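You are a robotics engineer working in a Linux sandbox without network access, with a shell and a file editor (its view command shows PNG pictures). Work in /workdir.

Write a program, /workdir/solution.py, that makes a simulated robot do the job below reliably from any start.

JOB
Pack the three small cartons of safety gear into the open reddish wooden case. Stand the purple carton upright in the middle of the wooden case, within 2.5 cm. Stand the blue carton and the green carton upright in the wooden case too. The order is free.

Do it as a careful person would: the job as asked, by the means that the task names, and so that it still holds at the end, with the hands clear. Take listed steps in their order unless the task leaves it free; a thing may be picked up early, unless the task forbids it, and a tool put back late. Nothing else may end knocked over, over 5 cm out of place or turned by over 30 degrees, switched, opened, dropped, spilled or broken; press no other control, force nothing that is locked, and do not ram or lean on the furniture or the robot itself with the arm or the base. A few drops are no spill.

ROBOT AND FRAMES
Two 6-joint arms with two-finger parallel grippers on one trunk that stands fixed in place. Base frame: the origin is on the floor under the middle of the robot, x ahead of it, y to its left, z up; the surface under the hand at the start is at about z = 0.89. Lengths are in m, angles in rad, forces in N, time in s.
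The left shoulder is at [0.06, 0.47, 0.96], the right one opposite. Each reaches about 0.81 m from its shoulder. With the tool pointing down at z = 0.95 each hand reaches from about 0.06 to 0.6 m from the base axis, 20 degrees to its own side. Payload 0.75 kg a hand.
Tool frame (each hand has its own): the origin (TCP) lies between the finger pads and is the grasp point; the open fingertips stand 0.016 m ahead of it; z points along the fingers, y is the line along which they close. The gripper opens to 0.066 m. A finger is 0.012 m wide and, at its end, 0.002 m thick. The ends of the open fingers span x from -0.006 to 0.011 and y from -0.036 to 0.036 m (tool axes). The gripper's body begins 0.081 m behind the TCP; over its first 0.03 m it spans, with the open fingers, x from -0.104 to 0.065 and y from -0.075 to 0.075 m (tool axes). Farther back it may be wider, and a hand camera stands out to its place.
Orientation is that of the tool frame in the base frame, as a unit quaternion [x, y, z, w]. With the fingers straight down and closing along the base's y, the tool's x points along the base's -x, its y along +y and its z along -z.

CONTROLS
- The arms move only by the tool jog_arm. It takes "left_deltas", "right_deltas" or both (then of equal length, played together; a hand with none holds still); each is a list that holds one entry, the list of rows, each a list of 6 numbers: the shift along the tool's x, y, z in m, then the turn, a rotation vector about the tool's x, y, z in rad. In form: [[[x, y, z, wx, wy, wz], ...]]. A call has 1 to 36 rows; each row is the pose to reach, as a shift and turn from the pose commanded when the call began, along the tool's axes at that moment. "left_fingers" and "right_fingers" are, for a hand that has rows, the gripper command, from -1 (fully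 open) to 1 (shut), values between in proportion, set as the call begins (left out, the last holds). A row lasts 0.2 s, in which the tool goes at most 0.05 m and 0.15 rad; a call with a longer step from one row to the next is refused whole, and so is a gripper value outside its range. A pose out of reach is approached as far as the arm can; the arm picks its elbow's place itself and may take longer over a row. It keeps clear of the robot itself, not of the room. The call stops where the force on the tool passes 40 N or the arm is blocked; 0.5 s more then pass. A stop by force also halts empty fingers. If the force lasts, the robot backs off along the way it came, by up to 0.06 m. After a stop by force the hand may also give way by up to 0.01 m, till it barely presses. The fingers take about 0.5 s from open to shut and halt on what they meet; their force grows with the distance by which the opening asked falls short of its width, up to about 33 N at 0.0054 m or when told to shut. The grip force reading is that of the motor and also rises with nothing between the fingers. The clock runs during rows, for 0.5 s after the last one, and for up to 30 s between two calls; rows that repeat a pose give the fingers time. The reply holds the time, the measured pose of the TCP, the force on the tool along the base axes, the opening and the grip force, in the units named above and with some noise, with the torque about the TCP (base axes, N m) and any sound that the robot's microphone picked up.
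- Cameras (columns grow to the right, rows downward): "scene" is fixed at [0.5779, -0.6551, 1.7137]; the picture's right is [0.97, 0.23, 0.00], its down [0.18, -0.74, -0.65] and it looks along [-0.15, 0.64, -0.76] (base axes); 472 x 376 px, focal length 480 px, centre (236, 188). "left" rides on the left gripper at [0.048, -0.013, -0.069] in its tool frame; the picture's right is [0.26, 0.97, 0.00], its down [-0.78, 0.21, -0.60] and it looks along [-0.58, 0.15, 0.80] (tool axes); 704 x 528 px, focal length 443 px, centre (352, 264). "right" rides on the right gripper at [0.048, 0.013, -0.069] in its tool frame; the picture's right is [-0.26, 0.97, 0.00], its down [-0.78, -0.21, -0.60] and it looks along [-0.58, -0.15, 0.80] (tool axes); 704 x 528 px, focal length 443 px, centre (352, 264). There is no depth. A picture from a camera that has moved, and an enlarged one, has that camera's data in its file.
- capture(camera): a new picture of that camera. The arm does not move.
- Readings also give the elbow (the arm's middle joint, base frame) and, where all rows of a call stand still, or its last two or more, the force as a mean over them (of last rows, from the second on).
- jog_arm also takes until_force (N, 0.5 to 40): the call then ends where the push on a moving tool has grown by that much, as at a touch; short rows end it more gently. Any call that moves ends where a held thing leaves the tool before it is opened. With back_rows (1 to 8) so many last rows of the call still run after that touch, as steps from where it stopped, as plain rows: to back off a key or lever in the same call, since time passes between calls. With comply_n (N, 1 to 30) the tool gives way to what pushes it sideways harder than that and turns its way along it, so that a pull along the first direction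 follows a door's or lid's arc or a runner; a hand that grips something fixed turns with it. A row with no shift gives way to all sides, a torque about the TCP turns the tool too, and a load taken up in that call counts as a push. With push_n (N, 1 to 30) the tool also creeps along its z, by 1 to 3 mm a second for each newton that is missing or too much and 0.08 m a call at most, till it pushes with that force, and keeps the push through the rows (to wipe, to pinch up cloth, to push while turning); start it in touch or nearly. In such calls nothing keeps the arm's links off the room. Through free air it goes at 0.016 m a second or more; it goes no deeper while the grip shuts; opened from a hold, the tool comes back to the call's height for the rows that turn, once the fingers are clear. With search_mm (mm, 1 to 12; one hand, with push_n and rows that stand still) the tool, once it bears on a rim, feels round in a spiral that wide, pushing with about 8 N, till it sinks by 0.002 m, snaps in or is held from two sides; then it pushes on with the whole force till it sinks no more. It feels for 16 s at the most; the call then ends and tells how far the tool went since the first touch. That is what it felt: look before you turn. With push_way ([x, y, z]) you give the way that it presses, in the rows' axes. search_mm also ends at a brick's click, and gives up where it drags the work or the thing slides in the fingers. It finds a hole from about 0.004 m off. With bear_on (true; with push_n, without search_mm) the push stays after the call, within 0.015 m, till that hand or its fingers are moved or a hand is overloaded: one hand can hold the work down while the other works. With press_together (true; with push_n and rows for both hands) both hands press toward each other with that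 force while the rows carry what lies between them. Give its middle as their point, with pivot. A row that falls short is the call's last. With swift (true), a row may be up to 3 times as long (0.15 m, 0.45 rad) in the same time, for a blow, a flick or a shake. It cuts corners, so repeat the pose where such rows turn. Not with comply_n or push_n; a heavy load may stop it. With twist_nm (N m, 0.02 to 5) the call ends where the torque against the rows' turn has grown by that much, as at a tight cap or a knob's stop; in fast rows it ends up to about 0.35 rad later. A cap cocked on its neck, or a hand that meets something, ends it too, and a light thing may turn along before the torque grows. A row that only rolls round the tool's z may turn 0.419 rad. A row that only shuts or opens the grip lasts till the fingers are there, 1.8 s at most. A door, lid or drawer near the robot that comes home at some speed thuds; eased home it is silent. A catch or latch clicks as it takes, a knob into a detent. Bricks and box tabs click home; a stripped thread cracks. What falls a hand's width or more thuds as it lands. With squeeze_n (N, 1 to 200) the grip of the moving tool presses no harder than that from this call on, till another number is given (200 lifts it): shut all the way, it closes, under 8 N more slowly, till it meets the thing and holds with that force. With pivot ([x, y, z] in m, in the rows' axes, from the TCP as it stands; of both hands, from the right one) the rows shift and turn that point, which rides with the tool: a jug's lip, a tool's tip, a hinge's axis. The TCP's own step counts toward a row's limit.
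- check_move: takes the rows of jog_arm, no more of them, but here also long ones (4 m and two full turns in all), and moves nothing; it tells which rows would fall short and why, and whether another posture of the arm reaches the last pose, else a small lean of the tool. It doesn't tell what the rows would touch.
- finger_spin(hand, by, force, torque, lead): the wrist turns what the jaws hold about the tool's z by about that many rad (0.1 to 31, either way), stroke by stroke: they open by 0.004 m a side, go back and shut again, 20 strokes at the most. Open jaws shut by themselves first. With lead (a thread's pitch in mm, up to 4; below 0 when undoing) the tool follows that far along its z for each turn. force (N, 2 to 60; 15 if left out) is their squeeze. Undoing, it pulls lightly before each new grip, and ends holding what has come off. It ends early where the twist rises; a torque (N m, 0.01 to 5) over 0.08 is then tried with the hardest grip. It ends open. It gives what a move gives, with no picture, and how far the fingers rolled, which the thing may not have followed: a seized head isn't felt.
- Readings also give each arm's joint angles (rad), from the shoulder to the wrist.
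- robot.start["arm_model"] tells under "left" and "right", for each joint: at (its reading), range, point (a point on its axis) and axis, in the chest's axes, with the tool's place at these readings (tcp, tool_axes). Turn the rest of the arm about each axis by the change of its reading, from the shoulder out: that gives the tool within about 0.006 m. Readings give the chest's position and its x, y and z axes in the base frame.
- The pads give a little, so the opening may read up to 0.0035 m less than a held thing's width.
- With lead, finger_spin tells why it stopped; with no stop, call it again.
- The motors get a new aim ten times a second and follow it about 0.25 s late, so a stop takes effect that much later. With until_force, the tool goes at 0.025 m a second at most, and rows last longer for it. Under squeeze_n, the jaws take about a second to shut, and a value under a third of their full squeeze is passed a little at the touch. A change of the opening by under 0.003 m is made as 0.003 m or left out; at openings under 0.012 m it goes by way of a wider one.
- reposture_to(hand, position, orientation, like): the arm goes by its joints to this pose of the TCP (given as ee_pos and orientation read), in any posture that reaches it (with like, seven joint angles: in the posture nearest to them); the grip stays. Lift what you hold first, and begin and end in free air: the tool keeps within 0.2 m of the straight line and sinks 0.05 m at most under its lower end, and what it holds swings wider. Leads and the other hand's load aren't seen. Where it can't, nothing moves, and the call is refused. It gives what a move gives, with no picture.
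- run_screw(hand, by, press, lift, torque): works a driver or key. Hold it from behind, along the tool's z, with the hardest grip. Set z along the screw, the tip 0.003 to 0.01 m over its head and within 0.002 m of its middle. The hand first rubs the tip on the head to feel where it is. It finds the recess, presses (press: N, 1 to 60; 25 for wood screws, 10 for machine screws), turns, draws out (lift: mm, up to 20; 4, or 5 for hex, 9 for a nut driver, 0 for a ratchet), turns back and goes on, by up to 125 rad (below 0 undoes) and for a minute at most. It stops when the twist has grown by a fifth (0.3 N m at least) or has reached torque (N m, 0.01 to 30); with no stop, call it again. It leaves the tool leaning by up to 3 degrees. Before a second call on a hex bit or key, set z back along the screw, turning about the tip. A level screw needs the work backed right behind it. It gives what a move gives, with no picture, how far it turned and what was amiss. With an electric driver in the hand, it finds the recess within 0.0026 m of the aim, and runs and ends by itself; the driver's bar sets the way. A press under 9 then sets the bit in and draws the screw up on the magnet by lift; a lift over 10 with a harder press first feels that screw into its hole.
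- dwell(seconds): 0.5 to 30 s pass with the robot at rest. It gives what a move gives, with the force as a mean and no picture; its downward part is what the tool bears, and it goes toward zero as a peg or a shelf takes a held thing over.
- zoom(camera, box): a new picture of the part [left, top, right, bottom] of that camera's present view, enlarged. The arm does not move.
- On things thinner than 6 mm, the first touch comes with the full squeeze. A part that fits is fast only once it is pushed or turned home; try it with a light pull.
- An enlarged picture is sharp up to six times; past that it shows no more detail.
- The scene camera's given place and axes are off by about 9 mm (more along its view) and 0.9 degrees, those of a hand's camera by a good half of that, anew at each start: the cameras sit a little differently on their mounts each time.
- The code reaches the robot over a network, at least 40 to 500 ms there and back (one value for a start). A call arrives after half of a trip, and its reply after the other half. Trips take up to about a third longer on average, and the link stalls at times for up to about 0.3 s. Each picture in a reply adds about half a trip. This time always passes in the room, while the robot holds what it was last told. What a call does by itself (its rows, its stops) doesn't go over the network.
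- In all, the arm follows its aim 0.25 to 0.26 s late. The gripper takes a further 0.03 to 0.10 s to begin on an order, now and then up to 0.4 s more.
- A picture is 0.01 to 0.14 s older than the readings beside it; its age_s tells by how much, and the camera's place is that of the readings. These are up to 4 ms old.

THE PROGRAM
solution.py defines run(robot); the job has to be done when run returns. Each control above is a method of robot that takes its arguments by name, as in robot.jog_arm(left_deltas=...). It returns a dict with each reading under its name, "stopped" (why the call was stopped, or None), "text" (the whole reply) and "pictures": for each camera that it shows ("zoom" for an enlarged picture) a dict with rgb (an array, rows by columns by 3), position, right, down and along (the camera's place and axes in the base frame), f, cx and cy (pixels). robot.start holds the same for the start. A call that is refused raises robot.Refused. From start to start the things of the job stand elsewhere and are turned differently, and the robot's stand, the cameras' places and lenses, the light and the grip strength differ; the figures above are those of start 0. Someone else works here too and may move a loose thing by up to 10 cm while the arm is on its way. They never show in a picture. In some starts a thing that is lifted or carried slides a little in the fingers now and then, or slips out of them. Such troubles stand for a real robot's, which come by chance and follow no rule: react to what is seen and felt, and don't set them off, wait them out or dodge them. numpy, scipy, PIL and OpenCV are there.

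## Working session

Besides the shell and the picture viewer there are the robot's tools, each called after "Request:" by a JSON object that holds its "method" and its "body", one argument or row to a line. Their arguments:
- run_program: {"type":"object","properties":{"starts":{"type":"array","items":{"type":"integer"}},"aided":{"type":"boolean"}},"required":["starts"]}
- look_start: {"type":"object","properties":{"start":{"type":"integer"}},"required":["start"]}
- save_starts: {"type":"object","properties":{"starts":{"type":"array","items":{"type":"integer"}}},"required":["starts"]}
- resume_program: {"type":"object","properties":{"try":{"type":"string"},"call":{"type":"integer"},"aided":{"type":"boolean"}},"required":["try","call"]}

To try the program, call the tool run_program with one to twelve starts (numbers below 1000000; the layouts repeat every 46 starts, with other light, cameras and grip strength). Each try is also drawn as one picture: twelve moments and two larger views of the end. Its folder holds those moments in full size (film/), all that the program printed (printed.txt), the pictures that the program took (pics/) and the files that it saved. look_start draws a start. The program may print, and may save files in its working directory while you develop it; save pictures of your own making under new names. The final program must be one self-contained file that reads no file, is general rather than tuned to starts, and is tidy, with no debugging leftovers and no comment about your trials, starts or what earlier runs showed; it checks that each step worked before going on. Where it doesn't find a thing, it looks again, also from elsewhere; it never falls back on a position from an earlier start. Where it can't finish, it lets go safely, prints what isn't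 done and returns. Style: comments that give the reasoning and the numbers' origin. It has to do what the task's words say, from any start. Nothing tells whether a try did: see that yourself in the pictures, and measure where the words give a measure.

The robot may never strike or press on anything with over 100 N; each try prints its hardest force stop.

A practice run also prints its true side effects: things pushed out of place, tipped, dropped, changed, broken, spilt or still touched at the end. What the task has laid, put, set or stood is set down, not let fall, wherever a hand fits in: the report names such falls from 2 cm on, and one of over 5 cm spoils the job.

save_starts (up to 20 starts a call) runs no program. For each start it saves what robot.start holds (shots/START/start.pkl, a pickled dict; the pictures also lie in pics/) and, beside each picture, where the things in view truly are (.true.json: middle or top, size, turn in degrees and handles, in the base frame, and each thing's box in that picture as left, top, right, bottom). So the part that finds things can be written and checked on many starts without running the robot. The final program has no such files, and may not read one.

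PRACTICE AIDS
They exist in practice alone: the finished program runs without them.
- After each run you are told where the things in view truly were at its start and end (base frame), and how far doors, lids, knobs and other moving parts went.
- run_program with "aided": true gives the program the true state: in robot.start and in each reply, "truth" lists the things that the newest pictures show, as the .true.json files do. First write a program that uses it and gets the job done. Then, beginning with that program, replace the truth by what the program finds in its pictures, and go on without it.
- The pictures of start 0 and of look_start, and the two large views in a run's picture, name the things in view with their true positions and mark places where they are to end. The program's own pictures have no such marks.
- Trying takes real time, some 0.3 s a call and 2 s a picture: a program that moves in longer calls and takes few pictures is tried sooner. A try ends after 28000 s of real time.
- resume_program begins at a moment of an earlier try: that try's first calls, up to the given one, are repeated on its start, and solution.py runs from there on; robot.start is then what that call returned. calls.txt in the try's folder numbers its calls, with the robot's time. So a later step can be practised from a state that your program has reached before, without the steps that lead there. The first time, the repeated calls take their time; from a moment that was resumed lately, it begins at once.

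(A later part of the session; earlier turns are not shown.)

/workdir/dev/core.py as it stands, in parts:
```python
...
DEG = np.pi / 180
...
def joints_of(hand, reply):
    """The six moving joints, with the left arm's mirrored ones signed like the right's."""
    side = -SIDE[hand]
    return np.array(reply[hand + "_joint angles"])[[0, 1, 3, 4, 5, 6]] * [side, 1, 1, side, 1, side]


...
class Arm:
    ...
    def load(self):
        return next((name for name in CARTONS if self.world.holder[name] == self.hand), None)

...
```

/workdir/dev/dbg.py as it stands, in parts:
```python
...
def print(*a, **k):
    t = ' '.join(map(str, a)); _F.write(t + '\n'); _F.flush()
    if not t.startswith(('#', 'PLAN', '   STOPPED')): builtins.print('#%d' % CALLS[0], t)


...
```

Request:
{"method": "run_program", "body": {
  "starts": [6,8,9,14,18,19,20,21,23,24,25,27],
  "aided": true
}}

```text
start 6: the program ran to its end; ended at 135 s after 111 calls; force stops 0; side effects: box lens wipes tipped; box lens wipes was dropped, not set down; picture: runs/011_start6/film.png
truly, at the start (base frame, m): box of mask filters middle [0.312, -0.195, 0.94], turned 90.0 degrees; cherry box top [0.688, -0.069, 0.9], turned -17.0 degrees; box of nitrile gloves middle [0.47, -0.129, 0.94], turned 81.0 degrees; box of lens wipes middle [0.284, 0.016, 0.94], turned -48.0 degrees; cherry box middle [0.688, -0.069, 0.925], turned -17.0 degrees
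truly, at the end (base frame, m): box of mask filters middle [0.69, -0.072, 0.95], turned 43.0 degrees; cherry box top [0.688, -0.069, 0.9], turned -17.0 degrees; box of nitrile gloves middle [0.629, -0.144, 0.95], turned -16.0 degrees; box of lens wipes middle [0.417, -0.061, 0.91], turned -44.0 degrees; hex bolt middle [0.397, 0.648, 0.898], turned 40.0 degrees; sanding blank middle [0.59, 0.474, 0.905], turned 70.0 degrees
#104 Trying anew: the left arm was stopped in row 11 (left hand): the held thing left the tool; the commanded pose is now the measured one
#111 Not done: green not packed.

start 8: the program ran to its end; ended at 170 s after 129 calls; force stops 0; side effects: none; picture: runs/011_start8/film.png
truly, at the start (base frame, m): box of mask filters middle [0.453, -0.029, 0.94], turned 90.0 degrees; cherry box top [0.665, 0.072, 0.9], turned 12.0 degrees; box of nitrile gloves middle [0.368, -0.02, 0.94], turned -174.0 degrees; box of lens wipes middle [0.445, 0.217, 0.94], turned -70.0 degrees; wrench middle [0.439, -0.78, 0.893], turned 20.0 degrees
truly, at the end (base frame, m): box of mask filters middle [0.666, 0.072, 0.95], turned 132.0 degrees; box of nitrile gloves middle [0.651, -0.025, 0.95], turned -169.0 degrees; box of lens wipes middle [0.615, 0.136, 0.95], turned 12.0 degrees; hex bolt middle [0.447, 0.648, 0.898], turned 40.0 degrees
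#129 All cartons are packed.

start 9: the program ran to its end; ended at 243 s after 162 calls; force stops 0; side effects: none; picture: runs/011_start9/film.png
truly, at the start (base frame, m): box of mask filters middle [0.423, 0.063, 0.94], turned 90.0 degrees; cherry box top [0.716, 0.231, 0.9], turned -103.0 degrees; box of nitrile gloves middle [0.468, -0.078, 0.94], turned -37.0 degrees; box of lens wipes middle [0.426, 0.226, 0.94], turned 46.0 degrees
truly, at the end (base frame, m): box of mask filters middle [0.717, 0.227, 0.95], turned 167.0 degrees; cherry box top [0.716, 0.231, 0.9], turned -103.0 degrees; box of nitrile gloves middle [0.632, 0.193, 0.95], turned -13.0 degrees; box of lens wipes middle [0.65, 0.281, 0.95], turned 2.0 degrees; hex bolt middle [0.497, 0.648, 0.898], turned 40.0 degrees
#99 The blue carton has slid by 0.020 m; it is set down to be taken anew.
#162 All cartons are packed.

start 14: the program ran to its end; ended at 199 s after 166 calls; force stops 0; side effects: none; picture: runs/011_start14/film.png
truly, at the start (base frame, m): box of mask filters middle [0.473, 0.129, 0.94], turned 90.0 degrees; cherry box top [0.68, 0.23, 0.9], turned 18.0 degrees; box of nitrile gloves middle [0.492, -0.074, 0.94], turned 43.0 degrees; box of lens wipes middle [0.378, 0.276, 0.94], turned -118.0 degrees; cherry box middle [0.68, 0.23, 0.925], turned 18.0 degrees
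truly, at the end (base frame, m): box of mask filters middle [0.677, 0.23, 0.95], turned 153.0 degrees; box of nitrile gloves middle [0.627, 0.288, 0.95], turned -162.0 degrees; box of lens wipes middle [0.672, 0.147, 0.95], turned 3.0 degrees; hex bolt middle [0.447, 0.698, 0.898], turned 40.0 degrees
#166 All cartons are packed.

start 18: the program ran to its end; ended at 204 s after 164 calls; force stops 0; side effects: none; picture: runs/011_start18/film.png
truly, at the start (base frame, m): box of mask filters middle [0.403, -0.013, 0.94], turned 90.0 degrees; cherry box top [0.628, 0.17, 0.9], turned -96.0 degrees; box of nitrile gloves middle [0.64, -0.018, 0.94], turned -174.0 degrees; box of lens wipes middle [0.411, 0.188, 0.94], turned -67.0 degrees; cherry box middle [0.628, 0.17, 0.925], turned -96.0 degrees
truly, at the end (base frame, m): box of mask filters middle [0.628, 0.168, 0.95], turned 159.0 degrees; box of nitrile gloves middle [0.558, 0.211, 0.95], turned 84.0 degrees; box of lens wipes middle [0.548, 0.142, 0.95], turned -21.0 degrees
#164 All cartons are packed.

start 19: the program ran to its end; ended at 222 s after 171 calls; force stops 0; side effects: none; picture: runs/011_start19/film.png
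truly, at the start (base frame, m): box of mask filters middle [0.381, -0.097, 0.94], turned 90.0 degrees; cherry box top [0.694, -0.116, 0.9], turned -65.0 degrees; box of nitrile gloves middle [0.335, -0.211, 0.94], turned 143.0 degrees; box of lens wipes middle [0.451, 0.179, 0.94], turned 125.0 degrees
truly, at the end (base frame, m): box of mask filters middle [0.697, -0.118, 0.95], turned 54.0 degrees; box of nitrile gloves middle [0.59, -0.103, 0.95], turned 25.0 degrees; box of lens wipes middle [0.642, -0.18, 0.95], turned 55.0 degrees
#171 All cartons are packed.

start 20: the program ran to its end; ended at 177 s after 128 calls; force stops 0; side effects: none; picture: runs/011_start20/film.png
truly, at the start (base frame, m): box of mask filters middle [0.333, -0.01, 0.94], turned 90.0 degrees; cherry box top [0.647, 0.061, 0.9], turned 48.0 degrees; box of nitrile gloves middle [0.407, -0.083, 0.94], turned 129.0 degrees; box of lens wipes middle [0.46, 0.317, 0.94], turned 131.0 degrees; cherry box middle [0.647, 0.061, 0.925], turned 48.0 degrees
truly, at the end (base frame, m): box of mask filters middle [0.648, 0.062, 0.95], turned 140.0 degrees; box of nitrile gloves middle [0.613, 0.134, 0.95], turned 168.0 degrees; box of lens wipes middle [0.552, 0.071, 0.95], turned 138.0 degrees; wrench middle [0.389, -0.73, 0.893], turned 20.0 degrees
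#128 All cartons are packed.

start 21: the program ran to its end; ended at 165 s after 125 calls; force stops 0; side effects: none; picture: runs/011_start21/film.png
truly, at the start (base frame, m): box of mask filters middle [0.393, 0.055, 0.94], turned 90.0 degrees; cherry box top [0.689, 0.09, 0.9], turned 5.0 degrees; box of nitrile gloves middle [0.39, -0.075, 0.94], turned 150.0 degrees; box of lens wipes middle [0.515, 0.277, 0.94], turned -21.0 degrees
truly, at the end (base frame, m): box of mask filters middle [0.689, 0.087, 0.95], turned 124.0 degrees; box of nitrile gloves middle [0.661, 0.012, 0.95], turned 156.0 degrees; box of lens wipes middle [0.649, 0.174, 0.95], turned -10.0 degrees
#125 All cartons are packed.

start 23: the program ran to its end; ended at 234 s after 176 calls; force stops 4, the hardest at 56 N; side effects: box nitrile gloves tipped; box nitrile gloves broken; box nitrile gloves is still touched; picture: runs/011_start23/film.png
truly, at the start (base frame, m): box of mask filters middle [0.291, 0.131, 0.94], turned 90.0 degrees; cherry box top [0.612, 0.145, 0.9], turned 23.0 degrees; box of nitrile gloves middle [0.413, -0.08, 0.94], turned -156.0 degrees; box of lens wipes middle [0.32, 0.303, 0.94], turned -59.0 degrees; cherry box middle [0.612, 0.145, 0.925], turned 23.0 degrees
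truly, at the end (base frame, m): box of mask filters middle [0.291, 0.131, 0.94], turned 90.0 degrees; cherry box top [0.612, 0.145, 0.9], turned 23.0 degrees; box of nitrile gloves middle [0.193, -0.143, 0.892], turned 135.0 degrees; box of lens wipes middle [0.32, 0.303, 0.94], turned -59.0 degrees
et clear
#76 Trying anew: the right hand does not get clear
#79 Trying anew: the right hand does not get clear
#82 Trying anew: the right hand does not get clear
#85 Trying anew: the right hand does not get clear
#88 Trying anew: the right hand does not get clear
#91 Trying anew: the right hand does not get clear
#94 Trying anew: the right hand does not get clear
#97 Trying anew: the right hand does not get clear
#100 Trying anew: the right hand does not get clear
#103 Trying anew: the right hand does not get clear
#106 Trying anew: the right hand does not get clear
#109 Trying anew: the right hand does not get clear
#112 Trying anew: the right hand does not get clear
#115 Trying anew: the right hand does not get clear
#118 Trying anew: the right hand does not get clear
#121 Trying anew: the right hand does not get clear
#124 Trying anew: the right hand does not get clear
#127 Trying anew: the right hand does not get clear
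#130 Trying anew: the right hand does not get clear
#133 Trying anew: the right hand does not get clear
#136 Trying anew: the right hand does not get clear
#139 Trying anew: the right hand does not get clear
#142 Trying anew: the right hand does not get clear
#145 Trying anew: the right hand does not get clear
#148 Trying anew: the right hand does not get clear
#151 Trying anew: the right hand does not get clear
#154 Trying anew: the right hand does not get clear
#157 Trying anew: the right hand does not get clear
#160 Trying anew: the right hand does not get clear
#163 Trying anew: the right hand does not get clear
#166 Trying anew: the right hand does not get clear
#169 Trying anew: the right hand does not get clear
#170 Trying anew: the right arm was stopped in row 4 (right hand): the force on the tool passed its limit at 46 N (the readings are from after the stop); the commanded pose is now the measured one
#172 Trying anew: the right arm was stopped in row 3 (right hand): the force on the tool passed its limit at 54 N (the readings are from after the stop); the commanded pose is now the measured one
#174 Trying anew: the right arm was stopped in row 3 (right hand): the force on the tool passed its limit at 56 N (the readings are from after the stop); the commanded pose is now the measured one
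#176 Trying anew: the right arm was stopped in row 3 (right hand): the force on the tool passed its limit at 56 N (the readings are from after the stop); the commanded pose is now the measured one
#176 Not done: purple, blue, green not packed.

start 24: the program ran to its end; ended at 219 s after 166 calls; force stops 0; side effects: none; picture: runs/011_start24/film.png
truly, at the start (base frame, m): box of mask filters middle [0.344, 0.044, 0.94], turned 90.0 degrees; cherry box top [0.619, 0.123, 0.9], turned -128.0 degrees; box of nitrile gloves middle [0.446, -0.185, 0.94], turned -124.0 degrees; box of lens wipes middle [0.366, 0.135, 0.94], turned 164.0 degrees; cherry box middle [0.619, 0.123, 0.925], turned -128.0 degrees
truly, at the end (base frame, m): box of mask filters middle [0.618, 0.122, 0.95], turned 173.0 degrees; cherry box top [0.619, 0.123, 0.9], turned -128.0 degrees; box of nitrile gloves middle [0.53, 0.149, 0.95], turned -143.0 degrees; box of lens wipes middle [0.583, 0.222, 0.95], turned 142.0 degrees; sanding blank middle [0.564, 0.62, 0.905], turned 70.0 degrees
#166 All cartons are packed.

start 25: the program ran to its end; ended at 249 s after 166 calls; force stops 0; side effects: none; picture: runs/011_start25/film.png
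truly, at the start (base frame, m): box of mask filters middle [0.389, -0.214, 0.94], turned 90.0 degrees; cherry box top [0.664, -0.287, 0.9], turned 91.0 degrees; box of nitrile gloves middle [0.418, -0.348, 0.94], turned 84.0 degrees; box of lens wipes middle [0.527, 0.087, 0.94], turned -46.0 degrees; hex bolt middle [0.497, 0.698, 0.898], turned 40.0 degrees; sanding blank middle [0.69, 0.422, 0.905], turned 70.0 degrees; cherry box middle [0.664, -0.287, 0.925], turned 91.0 degrees; hex nut middle [0.786, 0.458, 0.899], turned 1.0 degrees
truly, at the end (base frame, m): box of mask filters middle [0.663, -0.288, 0.95], turned -164.0 degrees; cherry box top [0.664, -0.287, 0.9], turned 91.0 degrees; box of nitrile gloves middle [0.588, -0.255, 0.95], turned 15.0 degrees; box of lens wipes middle [0.587, -0.342, 0.95], turned -14.0 degrees
#166 All cartons are packed.

start 27: the program ran to its end; ended at 799 s after 562 calls; force stops 0; side effects: box nitrile gloves is still touched; picture: runs/011_start27/film.png
truly, at the start (base frame, m): box of mask filters middle [0.384, -0.028, 0.94], turned 90.0 degrees; cherry box top [0.681, 0.124, 0.9], turned 131.0 degrees; box of nitrile gloves middle [0.53, -0.152, 0.94], turned 153.0 degrees; box of lens wipes middle [0.33, 0.125, 0.94], turned 123.0 degrees; cherry box middle [0.681, 0.124, 0.925], turned 131.0 degrees
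truly, at the end (base frame, m): box of mask filters middle [0.682, 0.124, 0.95], turned 146.0 degrees; box of nitrile gloves middle [0.489, 0.167, 1.136], turned 25.0 degrees; box of lens wipes middle [0.603, 0.099, 0.95], turned 131.0 degrees; cherry box middle [0.682, 0.123, 0.925], turned 131.0 degrees
#159 Trying anew: the blue carton does not meet the ground where it should
#177 Trying anew: the blue carton does not meet the ground where it should
#195 Trying anew: the blue carton does not meet the ground where it should
#205 Trying anew: the way to the blue carton's spot is not as planned
#224 Trying anew: the left hand does not get to its place
#232 Trying anew: the way to the blue carton's spot is not as planned
#243 Trying anew: the left hand does not get to its place
#254 Trying anew: the left hand does not get to its place
#265 Trying anew: the left hand does not get to its place
#276 Trying anew: the left hand does not get to its place
#287 Trying anew: the left hand does not get to its place
#299 Trying anew: the left hand does not get to its place
#310 Trying anew: the left hand does not get to its place
#321 Trying anew: the left hand does not get to its place
#332 Trying anew: the left hand does not get to its place
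#343 Trying anew: the left hand does not get to its place
#354 Trying anew: the left hand does not get to its place
#365 Trying anew: the left hand does not get to its place
#376 Trying anew: the left hand does not get to its place
#387 Trying anew: the left hand does not get to its place
#399 Trying anew: the left hand does not get to its place
#411 Trying anew: the left hand does not get to its place
#423 Trying anew: the left hand does not get to its place
#435 Trying anew: the left hand does not get to its place
#447 Trying anew: the left hand does not get to its place
#459 Trying anew: the left hand does not get to its place
#470 Trying anew: the left hand does not get to its place
#481 Trying anew: the left hand does not get to its place
#492 Trying anew: the left hand does not get to its place
#503 Trying anew: the left hand does not get to its place
#514 Trying anew: the left hand does not get to its place
#525 Trying anew: the left hand does not get to its place
#536 Trying anew: the left hand does not get to its place
#545 Trying anew: the left hand does not get to its place
#554 Trying anew: the left hand does not get to its place
#562 Trying anew: the left hand does not get to its place
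#562 Not done: blue not packed.
```

```bash
cd /workdir; head -90 runs/011_start23/trace.txt | cut -c1-190
```

```text
#0 look scene: P(12,-5,-0;1) B(12,-1,0;-1) G(10,-6,-0;3)  cal  0.8s
#0 look left: p(5,-7,-0;1) b(6,-4,0;-1) G(3,-7,-0;1)  cal l 0.3s
#0 look right: P(-1,-2,-0;2) B(2,-2,-0;-0) g(-2,-3,-0;0)  cal lr 0.3s
#2   l t5 n60 to [ 280  380 1150] miss [ 2.2 -0.2 -0.2] 0.5deg F[ 9 -2  8] open 65.9 q4 84
#4   r t10 n60 to [ 280 -380 1150] miss [ 1.1  0.1 -1.3] 0.7deg F[8 2 8] open 65.9 q4 84
#5 look left: C<610,150,925> P(-2,3,-0;0) B(-1,2,0;-1) G(-3,4,-0;0)  cal lr 0.3s
#6 look right: C<610,149,925> P(-2,3,-0;0) B(-1,2,0;-0) g(-3,3,-0;0)  cal lr 0.2s
#7 look scene: C<611,149,925> P(-2,3,-0;0) B(-1,2,0;-0) G(-3,3,-0;0)  cal lr 0.1s
PLAN blue right lean 75 d20 b15 to (-35,-90) cost 0.0/7.5 1.5s
#8   r t17 n60 to [ 310 -123 1070] miss [ 0.9 -2.8 -1.6] 0.3deg F[ -5 -11  -6] open 65.9 q4 68
#9   r t18 fingers 66 -> 65.9 force 0.1
#10 look scene: C(-1,4,-0;0) P(-2,3,-0;0) B(-0,2,0;-0) G(-3,3,0;0)  cal lr 0.2s
#11 look right: C(-1,4,-0;0) p(-2,2,-0;0) B(-1,2,0;-0) g(-3,2,0;0)  cal lr 0.2s
#12   r t22 n60 to [ 399  -84 1069] miss [-0.6  1.3 -3.7] 1.0deg F[ 1 -1  6] open 65.9 q4 37
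#13 look scene: C(-1,4,-0;1) P(-2,2,0;0) B(-1,2,0;-0) G(-3,2,0;0)  cal lr 0.1s
#14 look right: c(-1,4,-0;1) p(-2,2,0;0) b(-1,2,0;-0) g(-3,2,0;0)  cal lr 0.1s
#15   r t24 n1 to [ 399  -84 1065] miss [ 4.8 -4.4 -2.4] 0.6deg F[0 1 5] open 65.9 q4 37
#16   r t25 n1 to [ 399  -84 1065] miss [ 1.7 -1.   1.6] 0.4deg F[ 1  1 -9] open 65.9 q4 37
#17   r t27 n10 to [ 399  -84 1025] miss [-1.5  2.1  0.1] 0.4deg F[1 0 7] open 65.9 q4 39 nl
#18 look right: c(-1,4,-0;0) p(-2,2,0;0) B(-1,2,0;-0) g(-3,2,0;0)  cal lr 0.1s
#19   r t29 fingers 66 -> 65.9 force 0.1
#20   r t32 n12 to [398 -84 970] miss [ 1.  -0.5 -0.8] 0.2deg F[0 2 6] open 65.9 q4 44 nl
#21 look right: c(-2,3,-0;0) p(-2,2,0;0) B(-1,2,0;-0) g(-3,2,-0;0)  cal lr 0.1s
#22   r t35 fingers 0 -> 38.5 force 13.7
#23   r t38 n30 to [ 400  -85 1112] miss [ 1.1 -0.2 -1.5] 0.4deg F[ 1  3 -8] open 38.5 q4 36
#24 look left: C(-2,3,-0;0) P(-3,2,0;0) B*[-13,24,l75](-1,2,4;-1) G(-3,2,0;0)  cal lr 0.2s
#25 look scene: C(-2,4,-0;0) P(-3,2,0;0) B*[-13,23,l75](-1,2,2;-0) G(-4,2,0;0)  cal lr 0.1s
#26 look right: c(-2,4,-0;0) p(-3,2,0;0) B*[-13,23,l75](-1,2,1;-0) g(-4,2,0;0)  cal lr 0.1s
PLAN blue right lean 75 d23 b13 to (-198,-43) cost 0.0/0.0 1.4s
#27   r t44 n60 to [ 444   17 1104] miss [-11.1 -19.3   1.5] 38.7deg F[-11  -8   4] open 38.5 q4 0
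#28 look left: C(-2,4,-0;0) P(-3,2,0;0) B*[-14,21,l76](-1,2,2;0) G(-4,2,0;0)  cal lr 0.2s
#29 look scene: C(-2,4,-0;0) P(-3,2,0;0) B*[-14,21,l75](-1,2,1;0) G(-4,2,0;0)  cal lr 0.1s
#30 look right: c(-2,4,-0;1) p(-3,2,0;0) B*[-13,22,l75](-1,2,2;0) g(-4,2,0;0)  cal lr 0.1s
#31   r t49 n1 to [ 444   17 1105] miss [ -3.4 -25.3  -2.1] 38.9deg F[ 1  2 -1] open 38.5 q4 -1
#32   r t52 n1 to [ 444   17 1105] miss [ -3.4 -25.3  -2.1] 39.1deg F[ 0 -1  0] open 38.5 q4 -1
#33   r t55 n1 to [ 444   17 1105] miss [ -3.4 -25.3  -2.1] 39.1deg F[-1 -2  0] open 38.5 q4 -1
#34   r t58 n1 to [ 444   17 1105] miss [ -3.6 -25.5  -3. ] 39.1deg F[-1 -1  0] open 38.5 q4 -1
Trying anew: the right hand does not get to its place
#35 look left: C(-2,4,-0;1) P(-3,2,0;1) B*[-13,22,l75](-1,2,2;-0) G(-4,2,0;0)  cal lr 0.2s
#36 look right: c(-2,4,-0;1) p(-3,2,0;1) B*[-13,22,l75](-1,2,2;-0) g(-4,2,0;0)  cal lr 0.1s
#37 look scene: C(-2,4,-0;1) P(-3,2,0;1) B*[-13,22,l75](-1,2,1;-0) G(-4,2,0;0)  cal lr 0.1s
PLAN blue right lean 75 d22 b13 to (-199,-43) cost 0.0/0.0 1.5s
#38   r t62 n60 to [ 444   17 1104] miss [ -2.6 -25.6  -2.6] 39.2deg F[-1 -1  0] open 38.5 q4 -1
#39 look left: C(-2,4,-0;1) P(-3,2,0;1) B*[-13,22,l75](-1,2,1;-0) G(-4,2,0;0)  cal lr 0.2s
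#40 look scene: C(-2,4,-0;1) P(-3,2,0;1) B*[-13,22,l75](-1,2,1;-0) G(-4,2,0;0)  cal lr 0.1s
#41 look right: c(-2,4,-0;1) p(-3,2,0;1) B*[-13,22,l75](-1,2,1;-0) g(-4,2,0;0)  cal lr 0.1s
#42   r t67 n1 to [ 444   17 1101] miss [ -0.2 -27.3  -0.2] 40.1deg F[ 0 -3  1] open 38.5 q4 0
#43   r t70 n1 to [ 444   17 1101] miss [ -1.2 -26.5  -0.2] 40.0deg F[ 0 -1  1] open 38.5 q4 0
#44   r t73 n1 to [ 444   17 1101] miss [ -0.9 -26.7  -0.1] 40.1deg F[-2 -2  1] open 38.5 q4 0
#45   r t76 n1 to [ 444   17 1101] miss [ -0.9 -26.7  -0.1] 40.1deg F[ 0 -2  1] open 38.5 q4 0
Trying anew: the right hand does not get to its place
#46 look left: C(-2,4,-0;1) P(-3,2,0;1) B*[-13,22,l75](-1,2,1;-0) G(-4,2,0;0)  cal lr 0.2s
#47 look right: c(-2,4,-0;1) p(-3,2,0;1) B*[-13,22,l75](-1,2,1;-0) g(-4,2,0;0)  cal lr 0.1s
#48 look scene: C(-2,4,-0;1) P(-3,2,0;1) B*[-13,22,l75](-1,2,1;-0) G(-4,2,0;0)  cal lr 0.1s
PLAN blue right lean 75 d22 b13 to (-198,-43) cost 0.0/0.0 1.3s
#49   r t80 n60 to [ 444   17 1104] miss [  0.4 -26.8  -2. ] 40.4deg F[4 1 0] open 38.5 q4 1
#50 look left: C(-2,4,-0;1) P(-3,2,0;1) B*[-13,22,l75](-1,3,2;-0) G(-4,2,0;0)  cal lr 0.2s
#51 look scene: C(-2,4,-0;1) P(-3,2,0;1) B*[-13,22,l75](-1,3,1;-0) G(-4,2,0;0)  cal lr 0.1s
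#52 look right: c(-2,4,-0;1) p(-3,2,0;1) B*[-13,22,l75](-1,3,2;-0) g(-4,2,0;0)  cal lr 0.1s
#53   r t85 n1 to [ 444   17 1102] miss [ -2.5 -24.8  -0.7] 40.1deg F[5 3 3] open 38.5 q4 3
#54   r t88 n1 to [ 444   17 1102] miss [ -2.8 -24.9  -1.6] 40.0deg F[2 2 3] open 38.5 q4 3
#55   r t91 n1 to [ 444   17 1102] miss [ -3.  -25.1  -2.5] 40.0deg F[2 1 3] open 38.5 q4 3
#56   r t94 n1 to [ 444   17 1102] miss [ -2.8 -25.1  -2.2] 40.0deg F[2 0 2] open 38.5 q4 3
Trying anew: the right hand does not get to its place
#57 look left: C(-2,4,-0;1) P(-3,2,0;1) B*[-13,22,l75](-1,2,1;-0) G(-4,2,0;0)  cal lr 0.2s
#58 look right: c(-2,4,-0;1) p(-3,2,0;1) B*[-13,22,l75](-1,2,1;0) g(-4,2,0;0)  cal lr 0.1s
#59 look scene: C(-2,4,-0;1) P(-3,2,0;1) B*[-13,22,l75](-1,2,1;0) G(-4,2,0;0)  cal lr 0.1s
PLAN blue right lean 75 d22 b13 to (-198,-43) cost 0.0/0.0 1.3s
#60   r t98 n60 to [ 444   17 1104] miss [ -2.3 -25.   -4.5] 40.0deg F[0 0 2] open 38.5 q4 3
#61 look left: C(-2,4,-0;1) P(-3,2,0;1) B*[-13,23,l75](-1,2,1;-0) G(-4,2,0;0)  cal lr 0.2s
#62 look scene: C(-2,4,-0;1) P(-3,2,0;1) B*[-13,23,l75](-1,2,1;-0) G(-4,2,0;0)  cal lr 0.1s
#63 look right: c(-2,4,-0;1) p(-3,2,0;1) B*[-13,23,l75](-1,2,1;-0) g(-4,2,0;0)  cal lr 0.1s
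#64   r t103 n1 to [ 444   17 1099] miss [ -3.1 -25.4  -1.6] 39.7deg F[2 2 4] open 38.5 q4 4
#65   r t106 n1 to [ 444   17 1099] miss [ -3.3 -25.6  -2.5] 39.6deg F[1 1 3] open 38.5 q4 4
#66   r t109 n1 to [ 444   17 1099] miss [ -2.3 -26.5  -2.7] 39.8deg F[0 1 2] open 38.5 q4 5
#67   r t112 n1 to [ 444   17 1099] miss [ -2.3 -26.5  -2.7] 39.8deg F[0 0 2] open 38.5 q4 5
Trying anew: the right hand does not get to its place
#68   r t113 n3 to [ 442  -10 1105] miss [ 1.2 -0.7 -9.2] 1.2deg F[6 2 2] open 38.5 q4 5
#69   r t114 n3 to [ 443  -11 1105] miss [ -0.9  -0.1 -11.1] 0.5deg F[8 5 0] open 38.5 q4 5
#70   r t115 n4 to [ 442  -11 1105] miss [ -1.1  -0.2 -11.7] 0.7deg F[ 4  5 -2] open 38.5 q4 5
Trying anew: the right hand does not get clear
#71   r t116 n4 to [ 441  -11 1105] miss [ -0.4   0.  -12.3] 0.4deg F[ 5  3 -3] open 38.5 q4 5
#72   r t117 n4 to [ 441  -11 1105] miss [ -0.9   0.7 -12.5] 0.2deg F[ 4  5 -1] open 38.5 q4 5
#73   r t118 n4 to [ 440  -10 1105] miss [ -0.9   0.1 -14. ] 0.5deg F[ 4  4 -4] open 38.5 q4 5
Trying anew: the right hand does not get clear
#74   r t120 n4 to [ 439  -10 1105] miss [ -1.4   0.6 -15.6] 0.4deg F[ 0  2 -4] open 38.5 q4 5
#75   r t120 n5 to [ 438   -9 1105] miss [ -1.1   0.4 -17.1] 0.5deg F[-1 -1 -3] open 38.5 q4 5
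#76   r t122 n5 to [ 437   -9 1106] miss [ -1.6   0.9 -17.5] 0.5deg F[ 0  1 -3] open 38.5 q4 5
Trying anew: the right hand does not get clear
#77   r t123 n5 to [ 435   -8 1106] miss [ -0.7   1.  -16.7] 0.4deg F[ 0  1 -2] open 38.5 q4 5
```

View /workdir/runs/011_start23/film.png

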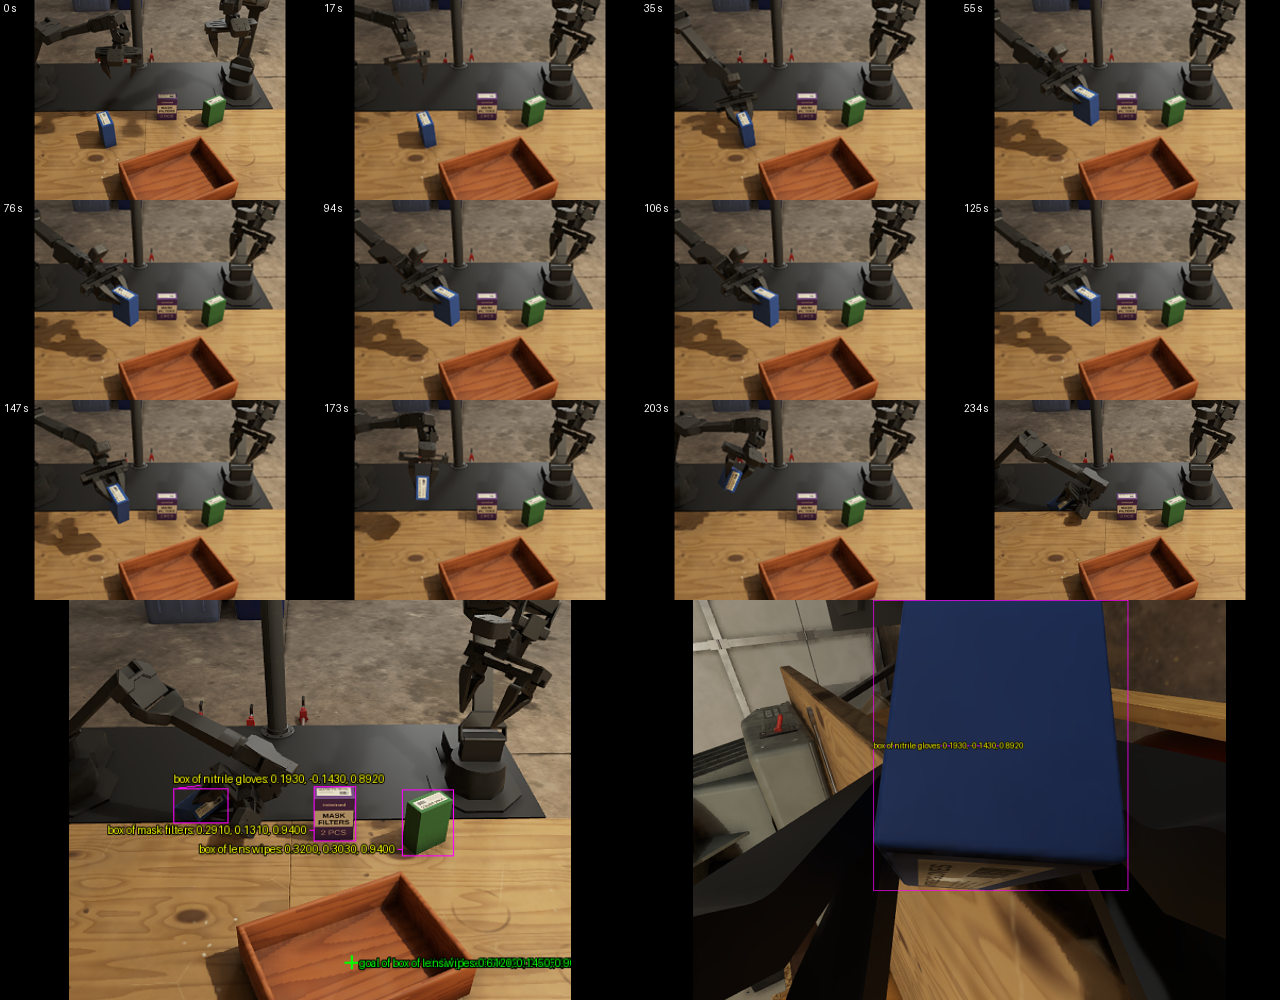

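```bash
cd /workdir && python - <<'E'
import sys,pickle;sys.path.insert(0,'dev')
from core import *
np.set_printoptions(precision=1,suppress=True,linewidth=190)
L=pickle.load(open('runs/011_start23/log.pkl','rb'))
for k in (27,31,68,69,74):
    n,a,r=L[k];print(k,n,r['stopped'],[x for x in r if x not in ('text','truth')]);print('\n'.join(l for l in r['text'].split('\n') if not l.startswith(('left_','right_','chest','t:'))))
    print(joints_of('right',r)/DEG)
print(joints_of('right',L[23][2])/DEG)
import glob,collections,re
C=collections.Counter()
for f in glob.glob('runs/01[01]*/log.pkl'):
    for n,a,r in pickle.load(open(f,'rb'))[1:]:
        for l in r['text'].split('\n'):
            if not l.startswith(('left_','right_','chest','t:')): C[re.sub(r'-?[\d.]+','N',l)[:230]]+=1
for l,c in C.most_common(40): print(c,l)
E
```

```text
27 jog_arm None ['stopped', 't', 'left_ee_pos', 'left_orientation', 'left_ft_force', 'left_wrist_torque', 'left_opening', 'left_grip_force', 'left_joint angles', 'left_elbow', 'right_ee_pos', 'right_orientation', 'right_ft_force', 'right_wrist_torque', 'right_opening', 'right_grip_force', 'right_joint angles', 'right_elbow', 'right hand out of reach, approached as far as the arm can', "right joints allow a turn about the tool's z of", 'chest position', 'chest axes', 'pictures']
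right hand out of reach, approached as far as the arm can: row 8 (row 8: the arm can't take that pose from this posture; short by 0.007 m and 0.052 rad)
right joints allow a turn about the tool's z of: [6.109, -6.109]
[  51.3   11.2   94.9 -108.2    0.1  109.1]
31 jog_arm None ['stopped', 't', 'left_ee_pos', 'left_orientation', 'left_ft_force', 'left_mean force', 'left_wrist_torque', 'left_opening', 'left_grip_force', 'left_joint angles', 'left_elbow', 'right_ee_pos', 'right_orientation', 'right_ft_force', 'right_mean force', 'right_wrist_torque', 'right_opening', 'right_grip_force', 'right_joint angles', 'right_elbow', "right joints allow a turn about the tool's z of", 'chest position', 'chest axes', 'pictures']
right joints allow a turn about the tool's z of: [3.142, -3.84]
[  50.1   11.3   94.9 -106.6   -0.7  106.4]
68 jog_arm None ['stopped', 't', 'left_ee_pos', 'left_orientation', 'left_ft_force', 'left_wrist_torque', 'left_opening', 'left_grip_force', 'left_joint angles', 'left_elbow', 'right_ee_pos', 'right_orientation', 'right_ft_force', 'right_wrist_torque', 'right_opening', 'right_grip_force', 'right_joint angles', 'right_elbow', 'right hand out of reach, approached as far as the arm can', "right joints allow a turn about the tool's z of", 'chest position', 'chest axes', 'pictures']
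right hand out of reach, approached as far as the arm can: row 1 (row 1: the arm can't take that pose from this posture; short by 0.009 m and 0.122 rad)
right joints allow a turn about the tool's z of: [0.698, -5.76]
[  50.9   11.7   97.2 -146.2    5.3  143.9]
69 jog_arm None ['stopped', 't', 'left_ee_pos', 'left_orientation', 'left_ft_force', 'left_wrist_torque', 'left_opening', 'left_grip_force', 'left_joint angles', 'left_elbow', 'right_ee_pos', 'right_orientation', 'right_ft_force', 'right_wrist_torque', 'right_opening', 'right_grip_force', 'right_joint angles', 'right_elbow', "right joints allow a turn about the tool's z of", 'chest position', 'chest axes', 'pictures']
right joints allow a turn about the tool's z of: [0.698, -5.585]
[  51.1   11.7   97.3 -140.9    5.4  138.8]
74 jog_arm None ['stopped', 't', 'left_ee_pos', 'left_orientation', 'left_ft_force', 'left_wrist_torque', 'left_opening', 'left_grip_force', 'left_joint angles', 'left_elbow', 'right_ee_pos', 'right_orientation', 'right_ft_force', 'right_wrist_torque', 'right_opening', 'right_grip_force', 'right_joint angles', 'right_elbow', "right joints allow a turn about the tool's z of", 'chest position', 'chest axes', 'pictures']
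right joints allow a turn about the tool's z of: [1.047, -5.236]
[  52.    11.6   97.3 -120.1    5.3  119.5]
[ 61.7   0.9 108.  -89.3  36.5 102.2]
1542 left joints allow a turn about the tool's z of: [N, N]
1427 taken
813 N times; it has an f, cx and cy of its own
794 right joints allow a turn about the tool's z of: [N, N]
570 stops so far: N, the hardest at N N
65 stopped in row N (left hand): the force on the tool passed its limit at N N (the readings are from after the stop); the commanded pose is now the measured one
19 left hand out of reach, approached as far as the arm can: row N (row N: joint N, N at its end (N is at the shoulder); short by N m and N rad)
7 right hand out of reach, approached as far as the arm can: row N (row N: joint N at its end (N is at the shoulder); short by N m and N rad)
5 stopped in row N (right hand): the force on the tool passed its limit at N N (the readings are from after the stop); the commanded pose is now the measured one
5 left hand out of reach, approached as far as the arm can: row N (row N: the arm is stretched; short by N m and N rad)
5 right hand out of reach, approached as far as the arm can: row N (row N: the arm can't take that pose from this posture; short by N m and N rad)
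1 heard: thud
1 stopped in row N (left hand): the held thing left the tool; the commanded pose is now the measured one
1 left hand out of reach, approached as far as the arm can: row N (row N: the arm can't take that pose from this posture; short by N m and N rad)
1 left hand out of reach, approached as far as the arm can: row N (row N: joint N at its end (N is at the shoulder); short by N m and N rad)
1 heard: crack
```

```bash
cd /workdir && sed -n '/^#112/,/^#235/p' runs/011_start27/trace.txt | cut -c1-170 | grep -v "look left\|look scene"
```

```text
#113 look right: c(1,2,-0;0) P(0,3,1;1) B*[3,44,l30](2,0,-1;0) g(-0,3,-0;1)  cal lr 0.2s
#114   r t168 n1 to [ 445  -72 1082] miss [ 0.6  0.4 -1. ] 0.3deg F[19 14  6] open 38.5 q4 82
#115   r t172 n24 to [445 -72 971] miss [ 1.2  0.1 -1.5] 0.3deg F[1 1 6] open 38.5 q4 63 nl
#118 look right: c(1,2,-0;0) p(-0,3,1;1) B*[3,43,l30](1,0,-0;0) g(-0,3,-0;1)  cal lr 0.1s
#119   r t175 n4 to [445 -72 959] miss [ 0.8  0.2 -1. ] 0.3deg F[2 0 6] open 38.5 q4 61 nl
#120   r t176 n1 to [445 -72 951] miss [ 0.3 -0.  -2. ] 0.4deg F[3 0 5] open 38.5 q4 60 nl
#121   r t177 n1 to [445 -72 944] miss [0.6 2.  2.1] 0.4deg F[10  5 13] open 38.5 q4 59 nl
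#122   r t179 n1 to [445 -72 937] miss [2.5 3.2 9.5] 1.3deg F[ 9  3 18] open 38.9 q4 58 nl
#123   r t180 n1 to [445 -72 945] miss [1.3 2.8 0.8] 0.9deg F[5 4 6] open 38.9 q4 58 nl
#124   r t181 fingers 66 -> 65.9 force 0.0
#125   r t184 n22 to [ 444  -73 1043] miss [-1.8 -1.5  2. ] 0.6deg F[ 0 -1 -8] open 65.9 q4 76
#126   r t185 n60 to [ 449 -145 1070] miss [-0.9  1.  -1.7] 0.2deg F[ 1  1 -8] open 65.9 q4 93
#128 look right: c(26,-25,0;1) p(-0,2,1;1) B(1,1,-0;0) G(-0,3,0;1)  cal lr 0.1s
PLAN blue left lean 75 d20 b15 to (-35,75) cost 0.1/3.5 0.8s
#129   r t190 n60 to [ 280 -380 1150] miss [ 0.7  1.9 -1.9] 1.0deg F[9 2 7] open 65.9 q4 85
#130   l t193 n60 to [ 436   39 1070] miss [-0.8  3.2  2. ] 0.6deg F[-20  18 -12] open 65.5 q4 79
#131   l t195 fingers 66 -> 65.5 force 0.0
#134   l t199 n60 to [ 447  -58 1069] miss [ 4.2  1.5 -5.2] 0.6deg F[ 4 -4  6] open 65.5 q4 47
#137   l t202 n1 to [ 447  -58 1064] miss [ 1.5  0.7 -1.1] 0.1deg F[ 21 -17  -1] open 65.5 q4 46
#138   l t204 n9 to [ 447  -58 1024] miss [-0.6  0.  -2.7] 0.4deg F[ 4 -1  6] open 65.5 q4 45 nl
#140   l t206 fingers 66 -> 65.5 force 0.1
#141   l t208 n12 to [447 -58 969] miss [-0.3  0.2 -2. ] 0.7deg F[ 4 -1  5] open 65.5 q4 45 nl
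#143   l t212 fingers 0 -> 38.5 force 15.8
#144   l t214 n30 to [ 445  -58 1107] miss [-2.6 -0.4  8.4] 1.2deg F[ 0  1 -9] open 38.5 q4 48
#145 look right: C(-0,3,-0;1) P(-0,3,1;1) B*[-15,26,l74](1,1,-0;1) G(-0,3,0;1)  cal lr 0.2s
PLAN blue left lean 75 d27 b16 to (-35,75) cost 0.0/9.5 0.1s
#148   l t222 n60 to [ 703  216 1099] miss [1.3 0.7 3.1] 0.4deg F[-26   6  -4] open 38.5 q4 36
#149 look right: C(0,3,-0;1) P(-0,3,1;1) B*[-16,28,l75](-1,4,2;-0) G(-0,3,0;1)  cal lr 0.2s
#152   l t225 n1 to [ 703  216 1103] miss [-1.2 -1.3  0. ] 0.6deg F[-26   4  -6] open 38.5 q4 37
#153   l t229 n23 to [703 216 997] miss [ 0.3  2.4 -1.1] 0.4deg F[4 0 5] open 38.5 q4 32 nl
#154 look right: C(0,3,0;1) P(-0,2,1;1) B*[-16,27,l74](-1,4,1;0) G(-0,3,0;1)  cal lr 0.2s
#157   l t232 n1 to [729 187 996] miss [0.1 0.7 0.9] 0.3deg F[-26   9   2] open 38.5 q4 31
#158   l t234 n4 to [729 187 985] miss [ 1.   2.1 11.3] 1.2deg F[18 -2 12] open 38.5 q4 30 nl
#159   l t235 n1 to [729 187 989] miss [0.4 1.2 7.6] 0.6deg F[-24   6   3] open 38.5 q4 30 nl
Trying anew: the blue carton does not meet the ground where it should
#160   l t237 n22 to [ 729  188 1100] miss [1.2 1.1 1. ] 1.1deg F[15 -2 -5] open 38.5 q4 28
#162 look right: c(26,-26,0;1) P(-0,2,1;1) B*[-16,27,l74](1,4,1;-0) G(-0,3,0;1)  cal lr 0.3s
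PLAN blue left lean 74 d27 b16 to (-35,75) cost 0.0/9.7 0.9s
#166   l t244 n60 to [ 703  217 1099] miss [ 0.8  0.6 -6.5] 0.8deg F[28 -7  0] open 38.5 q4 35
#167 look right: C(0,4,0;1) P(-0,2,1;1) B*[-15,28,l75](-1,4,3;0) G(0,3,0;1)  cal lr 0.2s
#170   l t247 n1 to [ 703  216 1093] miss [-0.8 -0.1 -1.4] 0.4deg F[ 3 -3  5] open 38.5 q4 35
#171   l t250 n20 to [703 216 998] miss [0.4 2.1 0.1] 0.4deg F[5 0 5] open 38.5 q4 32 nl
#172 look right: C(0,3,0;1) P(-0,2,1;1) B*[-16,27,l74](-1,3,2;-1) G(0,3,0;1)  cal lr 0.2s
#175   l t254 n1 to [729 186 997] miss [-1.5 -1.6 -0.4] 0.2deg F[-24   7   3] open 38.5 q4 30
#176   l t256 n4 to [729 186 985] miss [ 0.  -1.4 13.1] 1.1deg F[ 4  0 12] open 38.5 q4 30 nl
#177   l t257 n1 to [729 186 991] miss [ 0.2 -0.5  6.8] 1.1deg F[-1  0  8] open 38.5 q4 30 nl
Trying anew: the blue carton does not meet the ground where it should
#178   l t259 n22 to [ 730  186 1100] miss [-0.5  1.4  5.4] 0.7deg F[16 -3 -5] open 38.5 q4 28
#180 look right: c(26,-26,0;1) P(-1,3,1;1) B*[-16,27,l74](-1,4,1;0) G(-1,3,0;1)  cal lr 0.3s
PLAN blue left lean 74 d27 b16 to (-35,75) cost 0.0/11.3 0.9s
#182 look right: C(-1,3,-0;1) P(-1,3,1;1) B*[-16,29,l74](-1,4,2;0) G(-1,3,0;1)  cal lr 0.3s
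#185   l t266 n60 to [ 704  216 1099] miss [ 1.4  0.2 -2.3] 0.4deg F[28 -7 -1] open 38.5 q4 35
#186 look right: C(-1,3,-0;0) P(-1,3,1;1) B*[-15,27,l75](-1,4,2;-0) G(-1,3,0;1)  cal lr 0.2s
#189   l t272 n21 to [704 215 998] miss [ 0.2  2.3 -3.1] 0.8deg F[4 0 6] open 38.5 q4 32 nl
#190 look right: C(-0,3,-0;1) P(-1,3,1;1) B*[-16,27,l75](-1,4,2;-0) G(-1,3,0;1)  cal lr 0.2s
#193   l t276 n1 to [730 186 994] miss [-0.1  0.4  1.8] 0.6deg F[-26   8   3] open 38.5 q4 31
#194   l t277 n3 to [730 186 985] miss [ 0.3 -0.8 12.7] 1.1deg F[12  0 13] open 38.5 q4 30 nl
#195   l t278 n1 to [730 186 991] miss [ 0.4 -0.1  7.2] 0.7deg F[-24   7   5] open 38.5 q4 30 nl
Trying anew: the blue carton does not meet the ground where it should
#196   l t280 n22 to [ 730  186 1100] miss [-0.6 -0.8  0.5] 0.7deg F[ 2  1 -7] open 38.5 q4 27
#198 look right: c(26,-25,0;1) P(-1,3,1;1) B*[-16,27,l74](-1,3,0;0) G(-1,3,0;1)  cal lr 0.3s
PLAN blue left lean 74 d28 b16 to (-35,75) cost 0.0/12.1 0.9s
#203 look right: C(-1,4,-0;0) P(-1,3,1;1) B*[-16,32,l74](-1,4,2;0) G(-1,3,0;1)  cal lr 0.4s
Trying anew: the way to the blue carton's spot is not as planned
#207 look right: C(-1,4,-0;0) P(-1,3,1;1) B*[-16,32,l74](-1,4,1;0) G(-1,3,0;1)  cal lr 0.2s
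PLAN blue left lean 74 d33 b16 to (-169,-73) cost 0.0/0.2 1.0s
#209   l t296 n60 to [ 499  206 1095] miss [-1.6 -9.5 -2.5] 2.8deg F[ 14 -12  -1] open 38.5 q4 -44
#210 look right: C(-0,4,-0;0) P(-1,3,1;1) b*[-16,33,l74]?(0,2,9;-1) G(-1,3,0;1)  cal lr 0.2s
#213   l t299 n1 to [ 499  205 1092] miss [-0.9 -7.9 -7.3] 2.5deg F[ 2 -1  6] open 38.5 q4 -45
#214   l t300 n1 to [ 499  205 1092] miss [ 0.2 -5.7 -3.2] 1.8deg F[ 10 -12  -2] open 38.5 q4 -45
#215   l t301 n1 to [ 499  205 1092] miss [-0.3 -4.7 -0.1] 1.7deg F[ 8 -9 -4] open 38.5 q4 -45
#216   l t302 n1 to [ 499  205 1092] miss [ 0.2 -5.3  0.1] 1.8deg F[2 0 5] open 38.5 q4 -45
#217   l t306 n22 to [499 205 988] miss [ 1.  -5.8 -3. ] 1.6deg F[ 2 -2  6] open 38.5 q4 -48 nl
#218 look right: C(-0,4,-0;0) P(-1,3,1;1) b*[-16,27,l74]?(-0,2,2;-0) G(-1,3,0;1)  cal lr 0.2s
#221   l t309 n1 to [499 205 985] miss [ 0.2 -6.8 -2.6] 2.0deg F[ 3 -2  5] open 38.5 q4 -48
#222   l t310 n1 to [499 205 985] miss [-1.2 -5.8 -3.6] 2.1deg F[ 10 -12  -8] open 38.5 q4 -48
#223   l t311 n1 to [499 205 985] miss [-1.6 -5.5 -3.5] 2.1deg F[  7  -8 -10] open 38.5 q4 -48
#224   l t312 n1 to [499 205 985] miss [-1.4 -7.  -3.4] 2.2deg F[-9 12  2] open 38.5 q4 -48
Trying anew: the left hand does not get to its place
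#225   l t315 n27 to [ 497  198 1108] miss [-1.3 -8.  -0.4] 2.3deg F[ 1  2 -9] open 38.5 q4 -43
#227 look right: C(-0,4,-0;0) P(-1,3,1;1) b*[-16,21,l74](-1,1,-6;-1) G(-1,3,0;1)  cal lr 0.2s
PLAN blue left lean 74 d21 b16 to (-35,75) cost 0.0/2.7 0.1s
#229   l t320 n60 to [ 705  216 1106] miss [-68.6 -49.6  12.4] 20.7deg F[-14  14  -2] open 38.5 q4 -3
#230 look right: C(-0,4,-0;0) P(-1,3,1;1) b*[-16,21,l74]?(0,4,-3;-0) G(-1,3,0;1)  cal lr 0.2s
Trying anew: the way to the blue carton's spot is not as planned
#234 look right: C(0,4,-0;0) P(-1,3,1;1) b*[-16,27,l74](-1,3,2;-0) G(-1,2,0;1)  cal lr 0.2s
```

```bash
cd /workdir && sed -n '/^#84/,$p' runs/011_start6/trace.txt | cut -c1-190
```

```text
#84   r t101 fingers 66 -> 65.6 force 0.1
#85   l t104 n60 to [ 207   98 1070] miss [ 0.2  1.2 -3.8] 0.9deg F[-3 12 -7] open 66.0 q4 63
#86   l t105 fingers 66 -> 66.0 force 0.0
#87 look scene: C<689,-69,924> P(-2,1,1;0) b(-1,1,0;-1) G(-1,-1,-0;1)  cal lr 0.1s
#88 look left: C<689,-69,924> p(-2,1,1;0) B(-1,0,-0;-1) G(-2,-2,-0;1)  cal lr 0.2s
#89   l t108 n60 to [ 272   25 1069] miss [-1.6 -1.4 -1.4] 0.8deg F[1 0 5] open 66.0 q4 27
#90 look scene: C<689,-69,924> P(-2,1,1;0) b(-1,0,-0;-1) G(-2,-2,-0;1)  cal lr 0.1s
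#91 look left: c<689,-69,924> P(-2,0,1;0) B(-1,0,0;-1) g(-2,-2,-0;1)  cal lr 0.2s
#92   l t110 n1 to [ 272   25 1066] miss [ 4.5  1.5 -0.4] 0.4deg F[ 1 -2  6] open 66.0 q4 27
#93   l t110 n1 to [ 272   25 1066] miss [1.2 0.2 0.4] 0.6deg F[ 1 -2 -7] open 66.0 q4 28
#94   l t112 n10 to [ 272   25 1025] miss [ 0.1  0.7 -1. ] 0.3deg F[ 2 -1  8] open 66.0 q4 31 nl
#95 look left: c(1,-1,-1;0) P(-2,0,1;0) B(-1,0,0;-1) G(-2,-2,-0;1)  cal lr 0.2s
#96   l t114 fingers 66 -> 66.0 force 0.1
#97   l t116 n12 to [272  25 970] miss [-0.   0.5 -0.3] 0.2deg F[ 0 -2  7] open 66.0 q4 39 nl
#98 look left: C(1,-1,-1;0) p(-2,0,1;0) b(-1,0,0;-1) G(-2,-2,-0;1)  cal lr 0.2s
#99   l t119 fingers 0 -> 38.8 force 14.4
#100   l t121 n30 to [ 273   28 1112] miss [ 1.1  1.6 -1.5] 0.2deg F[ 1 -3 -9] open 38.8 q4 25
#101 look right: C<689,-69,924> P(-2,0,1;0) B(-1,0,0;-1) g*[-17,21,l75]?(0,-0,-0;1)  cal lr 0.2s
#102 look scene: c<689,-69,924> P(-2,0,1;0) B(-1,0,0;-1) G*[-17,22,l71](1,-2,2;0)  cal lr 0.1s
#103 look left: c<689,-69,924> P(-2,0,1;0) b(-1,0,0;-1) G*[-19,23,l72](2,-3,2;0)  cal lr 0.2s
PLAN green left lean 72 d23 b19 to (35,-90) cost 0.0/8.2 0.1s
   STOPPED stopped in row 11 (left hand): the held thing left the tool; the commanded pose is now the measured one
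Trying anew: the left arm was stopped in row 11 (left hand): the held thing left the tool; the commanded pose is now the measured one
#105   l t128 fingers 55 -> 54.8 force 0.0
#107   l t133 n60 to [ 280  380 1150] miss [-0.2 -2.  -0.8] 0.2deg F[ 7 -2  5] open 54.8 q4 83
#108   l t134 fingers 66 -> 65.6 force 0.1
#109 look left: C<689,-70,924> P(-2,0,1;0) B(-1,0,0;-1) G(-2,-1,-0;-82)LYING  cal lr 0.4s
#110 look right: C<689,-69,924> P(-2,0,1;0) B(-1,0,0;-1) G(-1,-0,-0;-33)LYING  cal lr 0.2s
#111 look scene: C<689,-69,924> P(-2,0,1;0) b(-1,0,0;-1) G(-2,-1,0;-22)LYING  cal lr 0.1s
PLAN none
Not done: green not packed.
```

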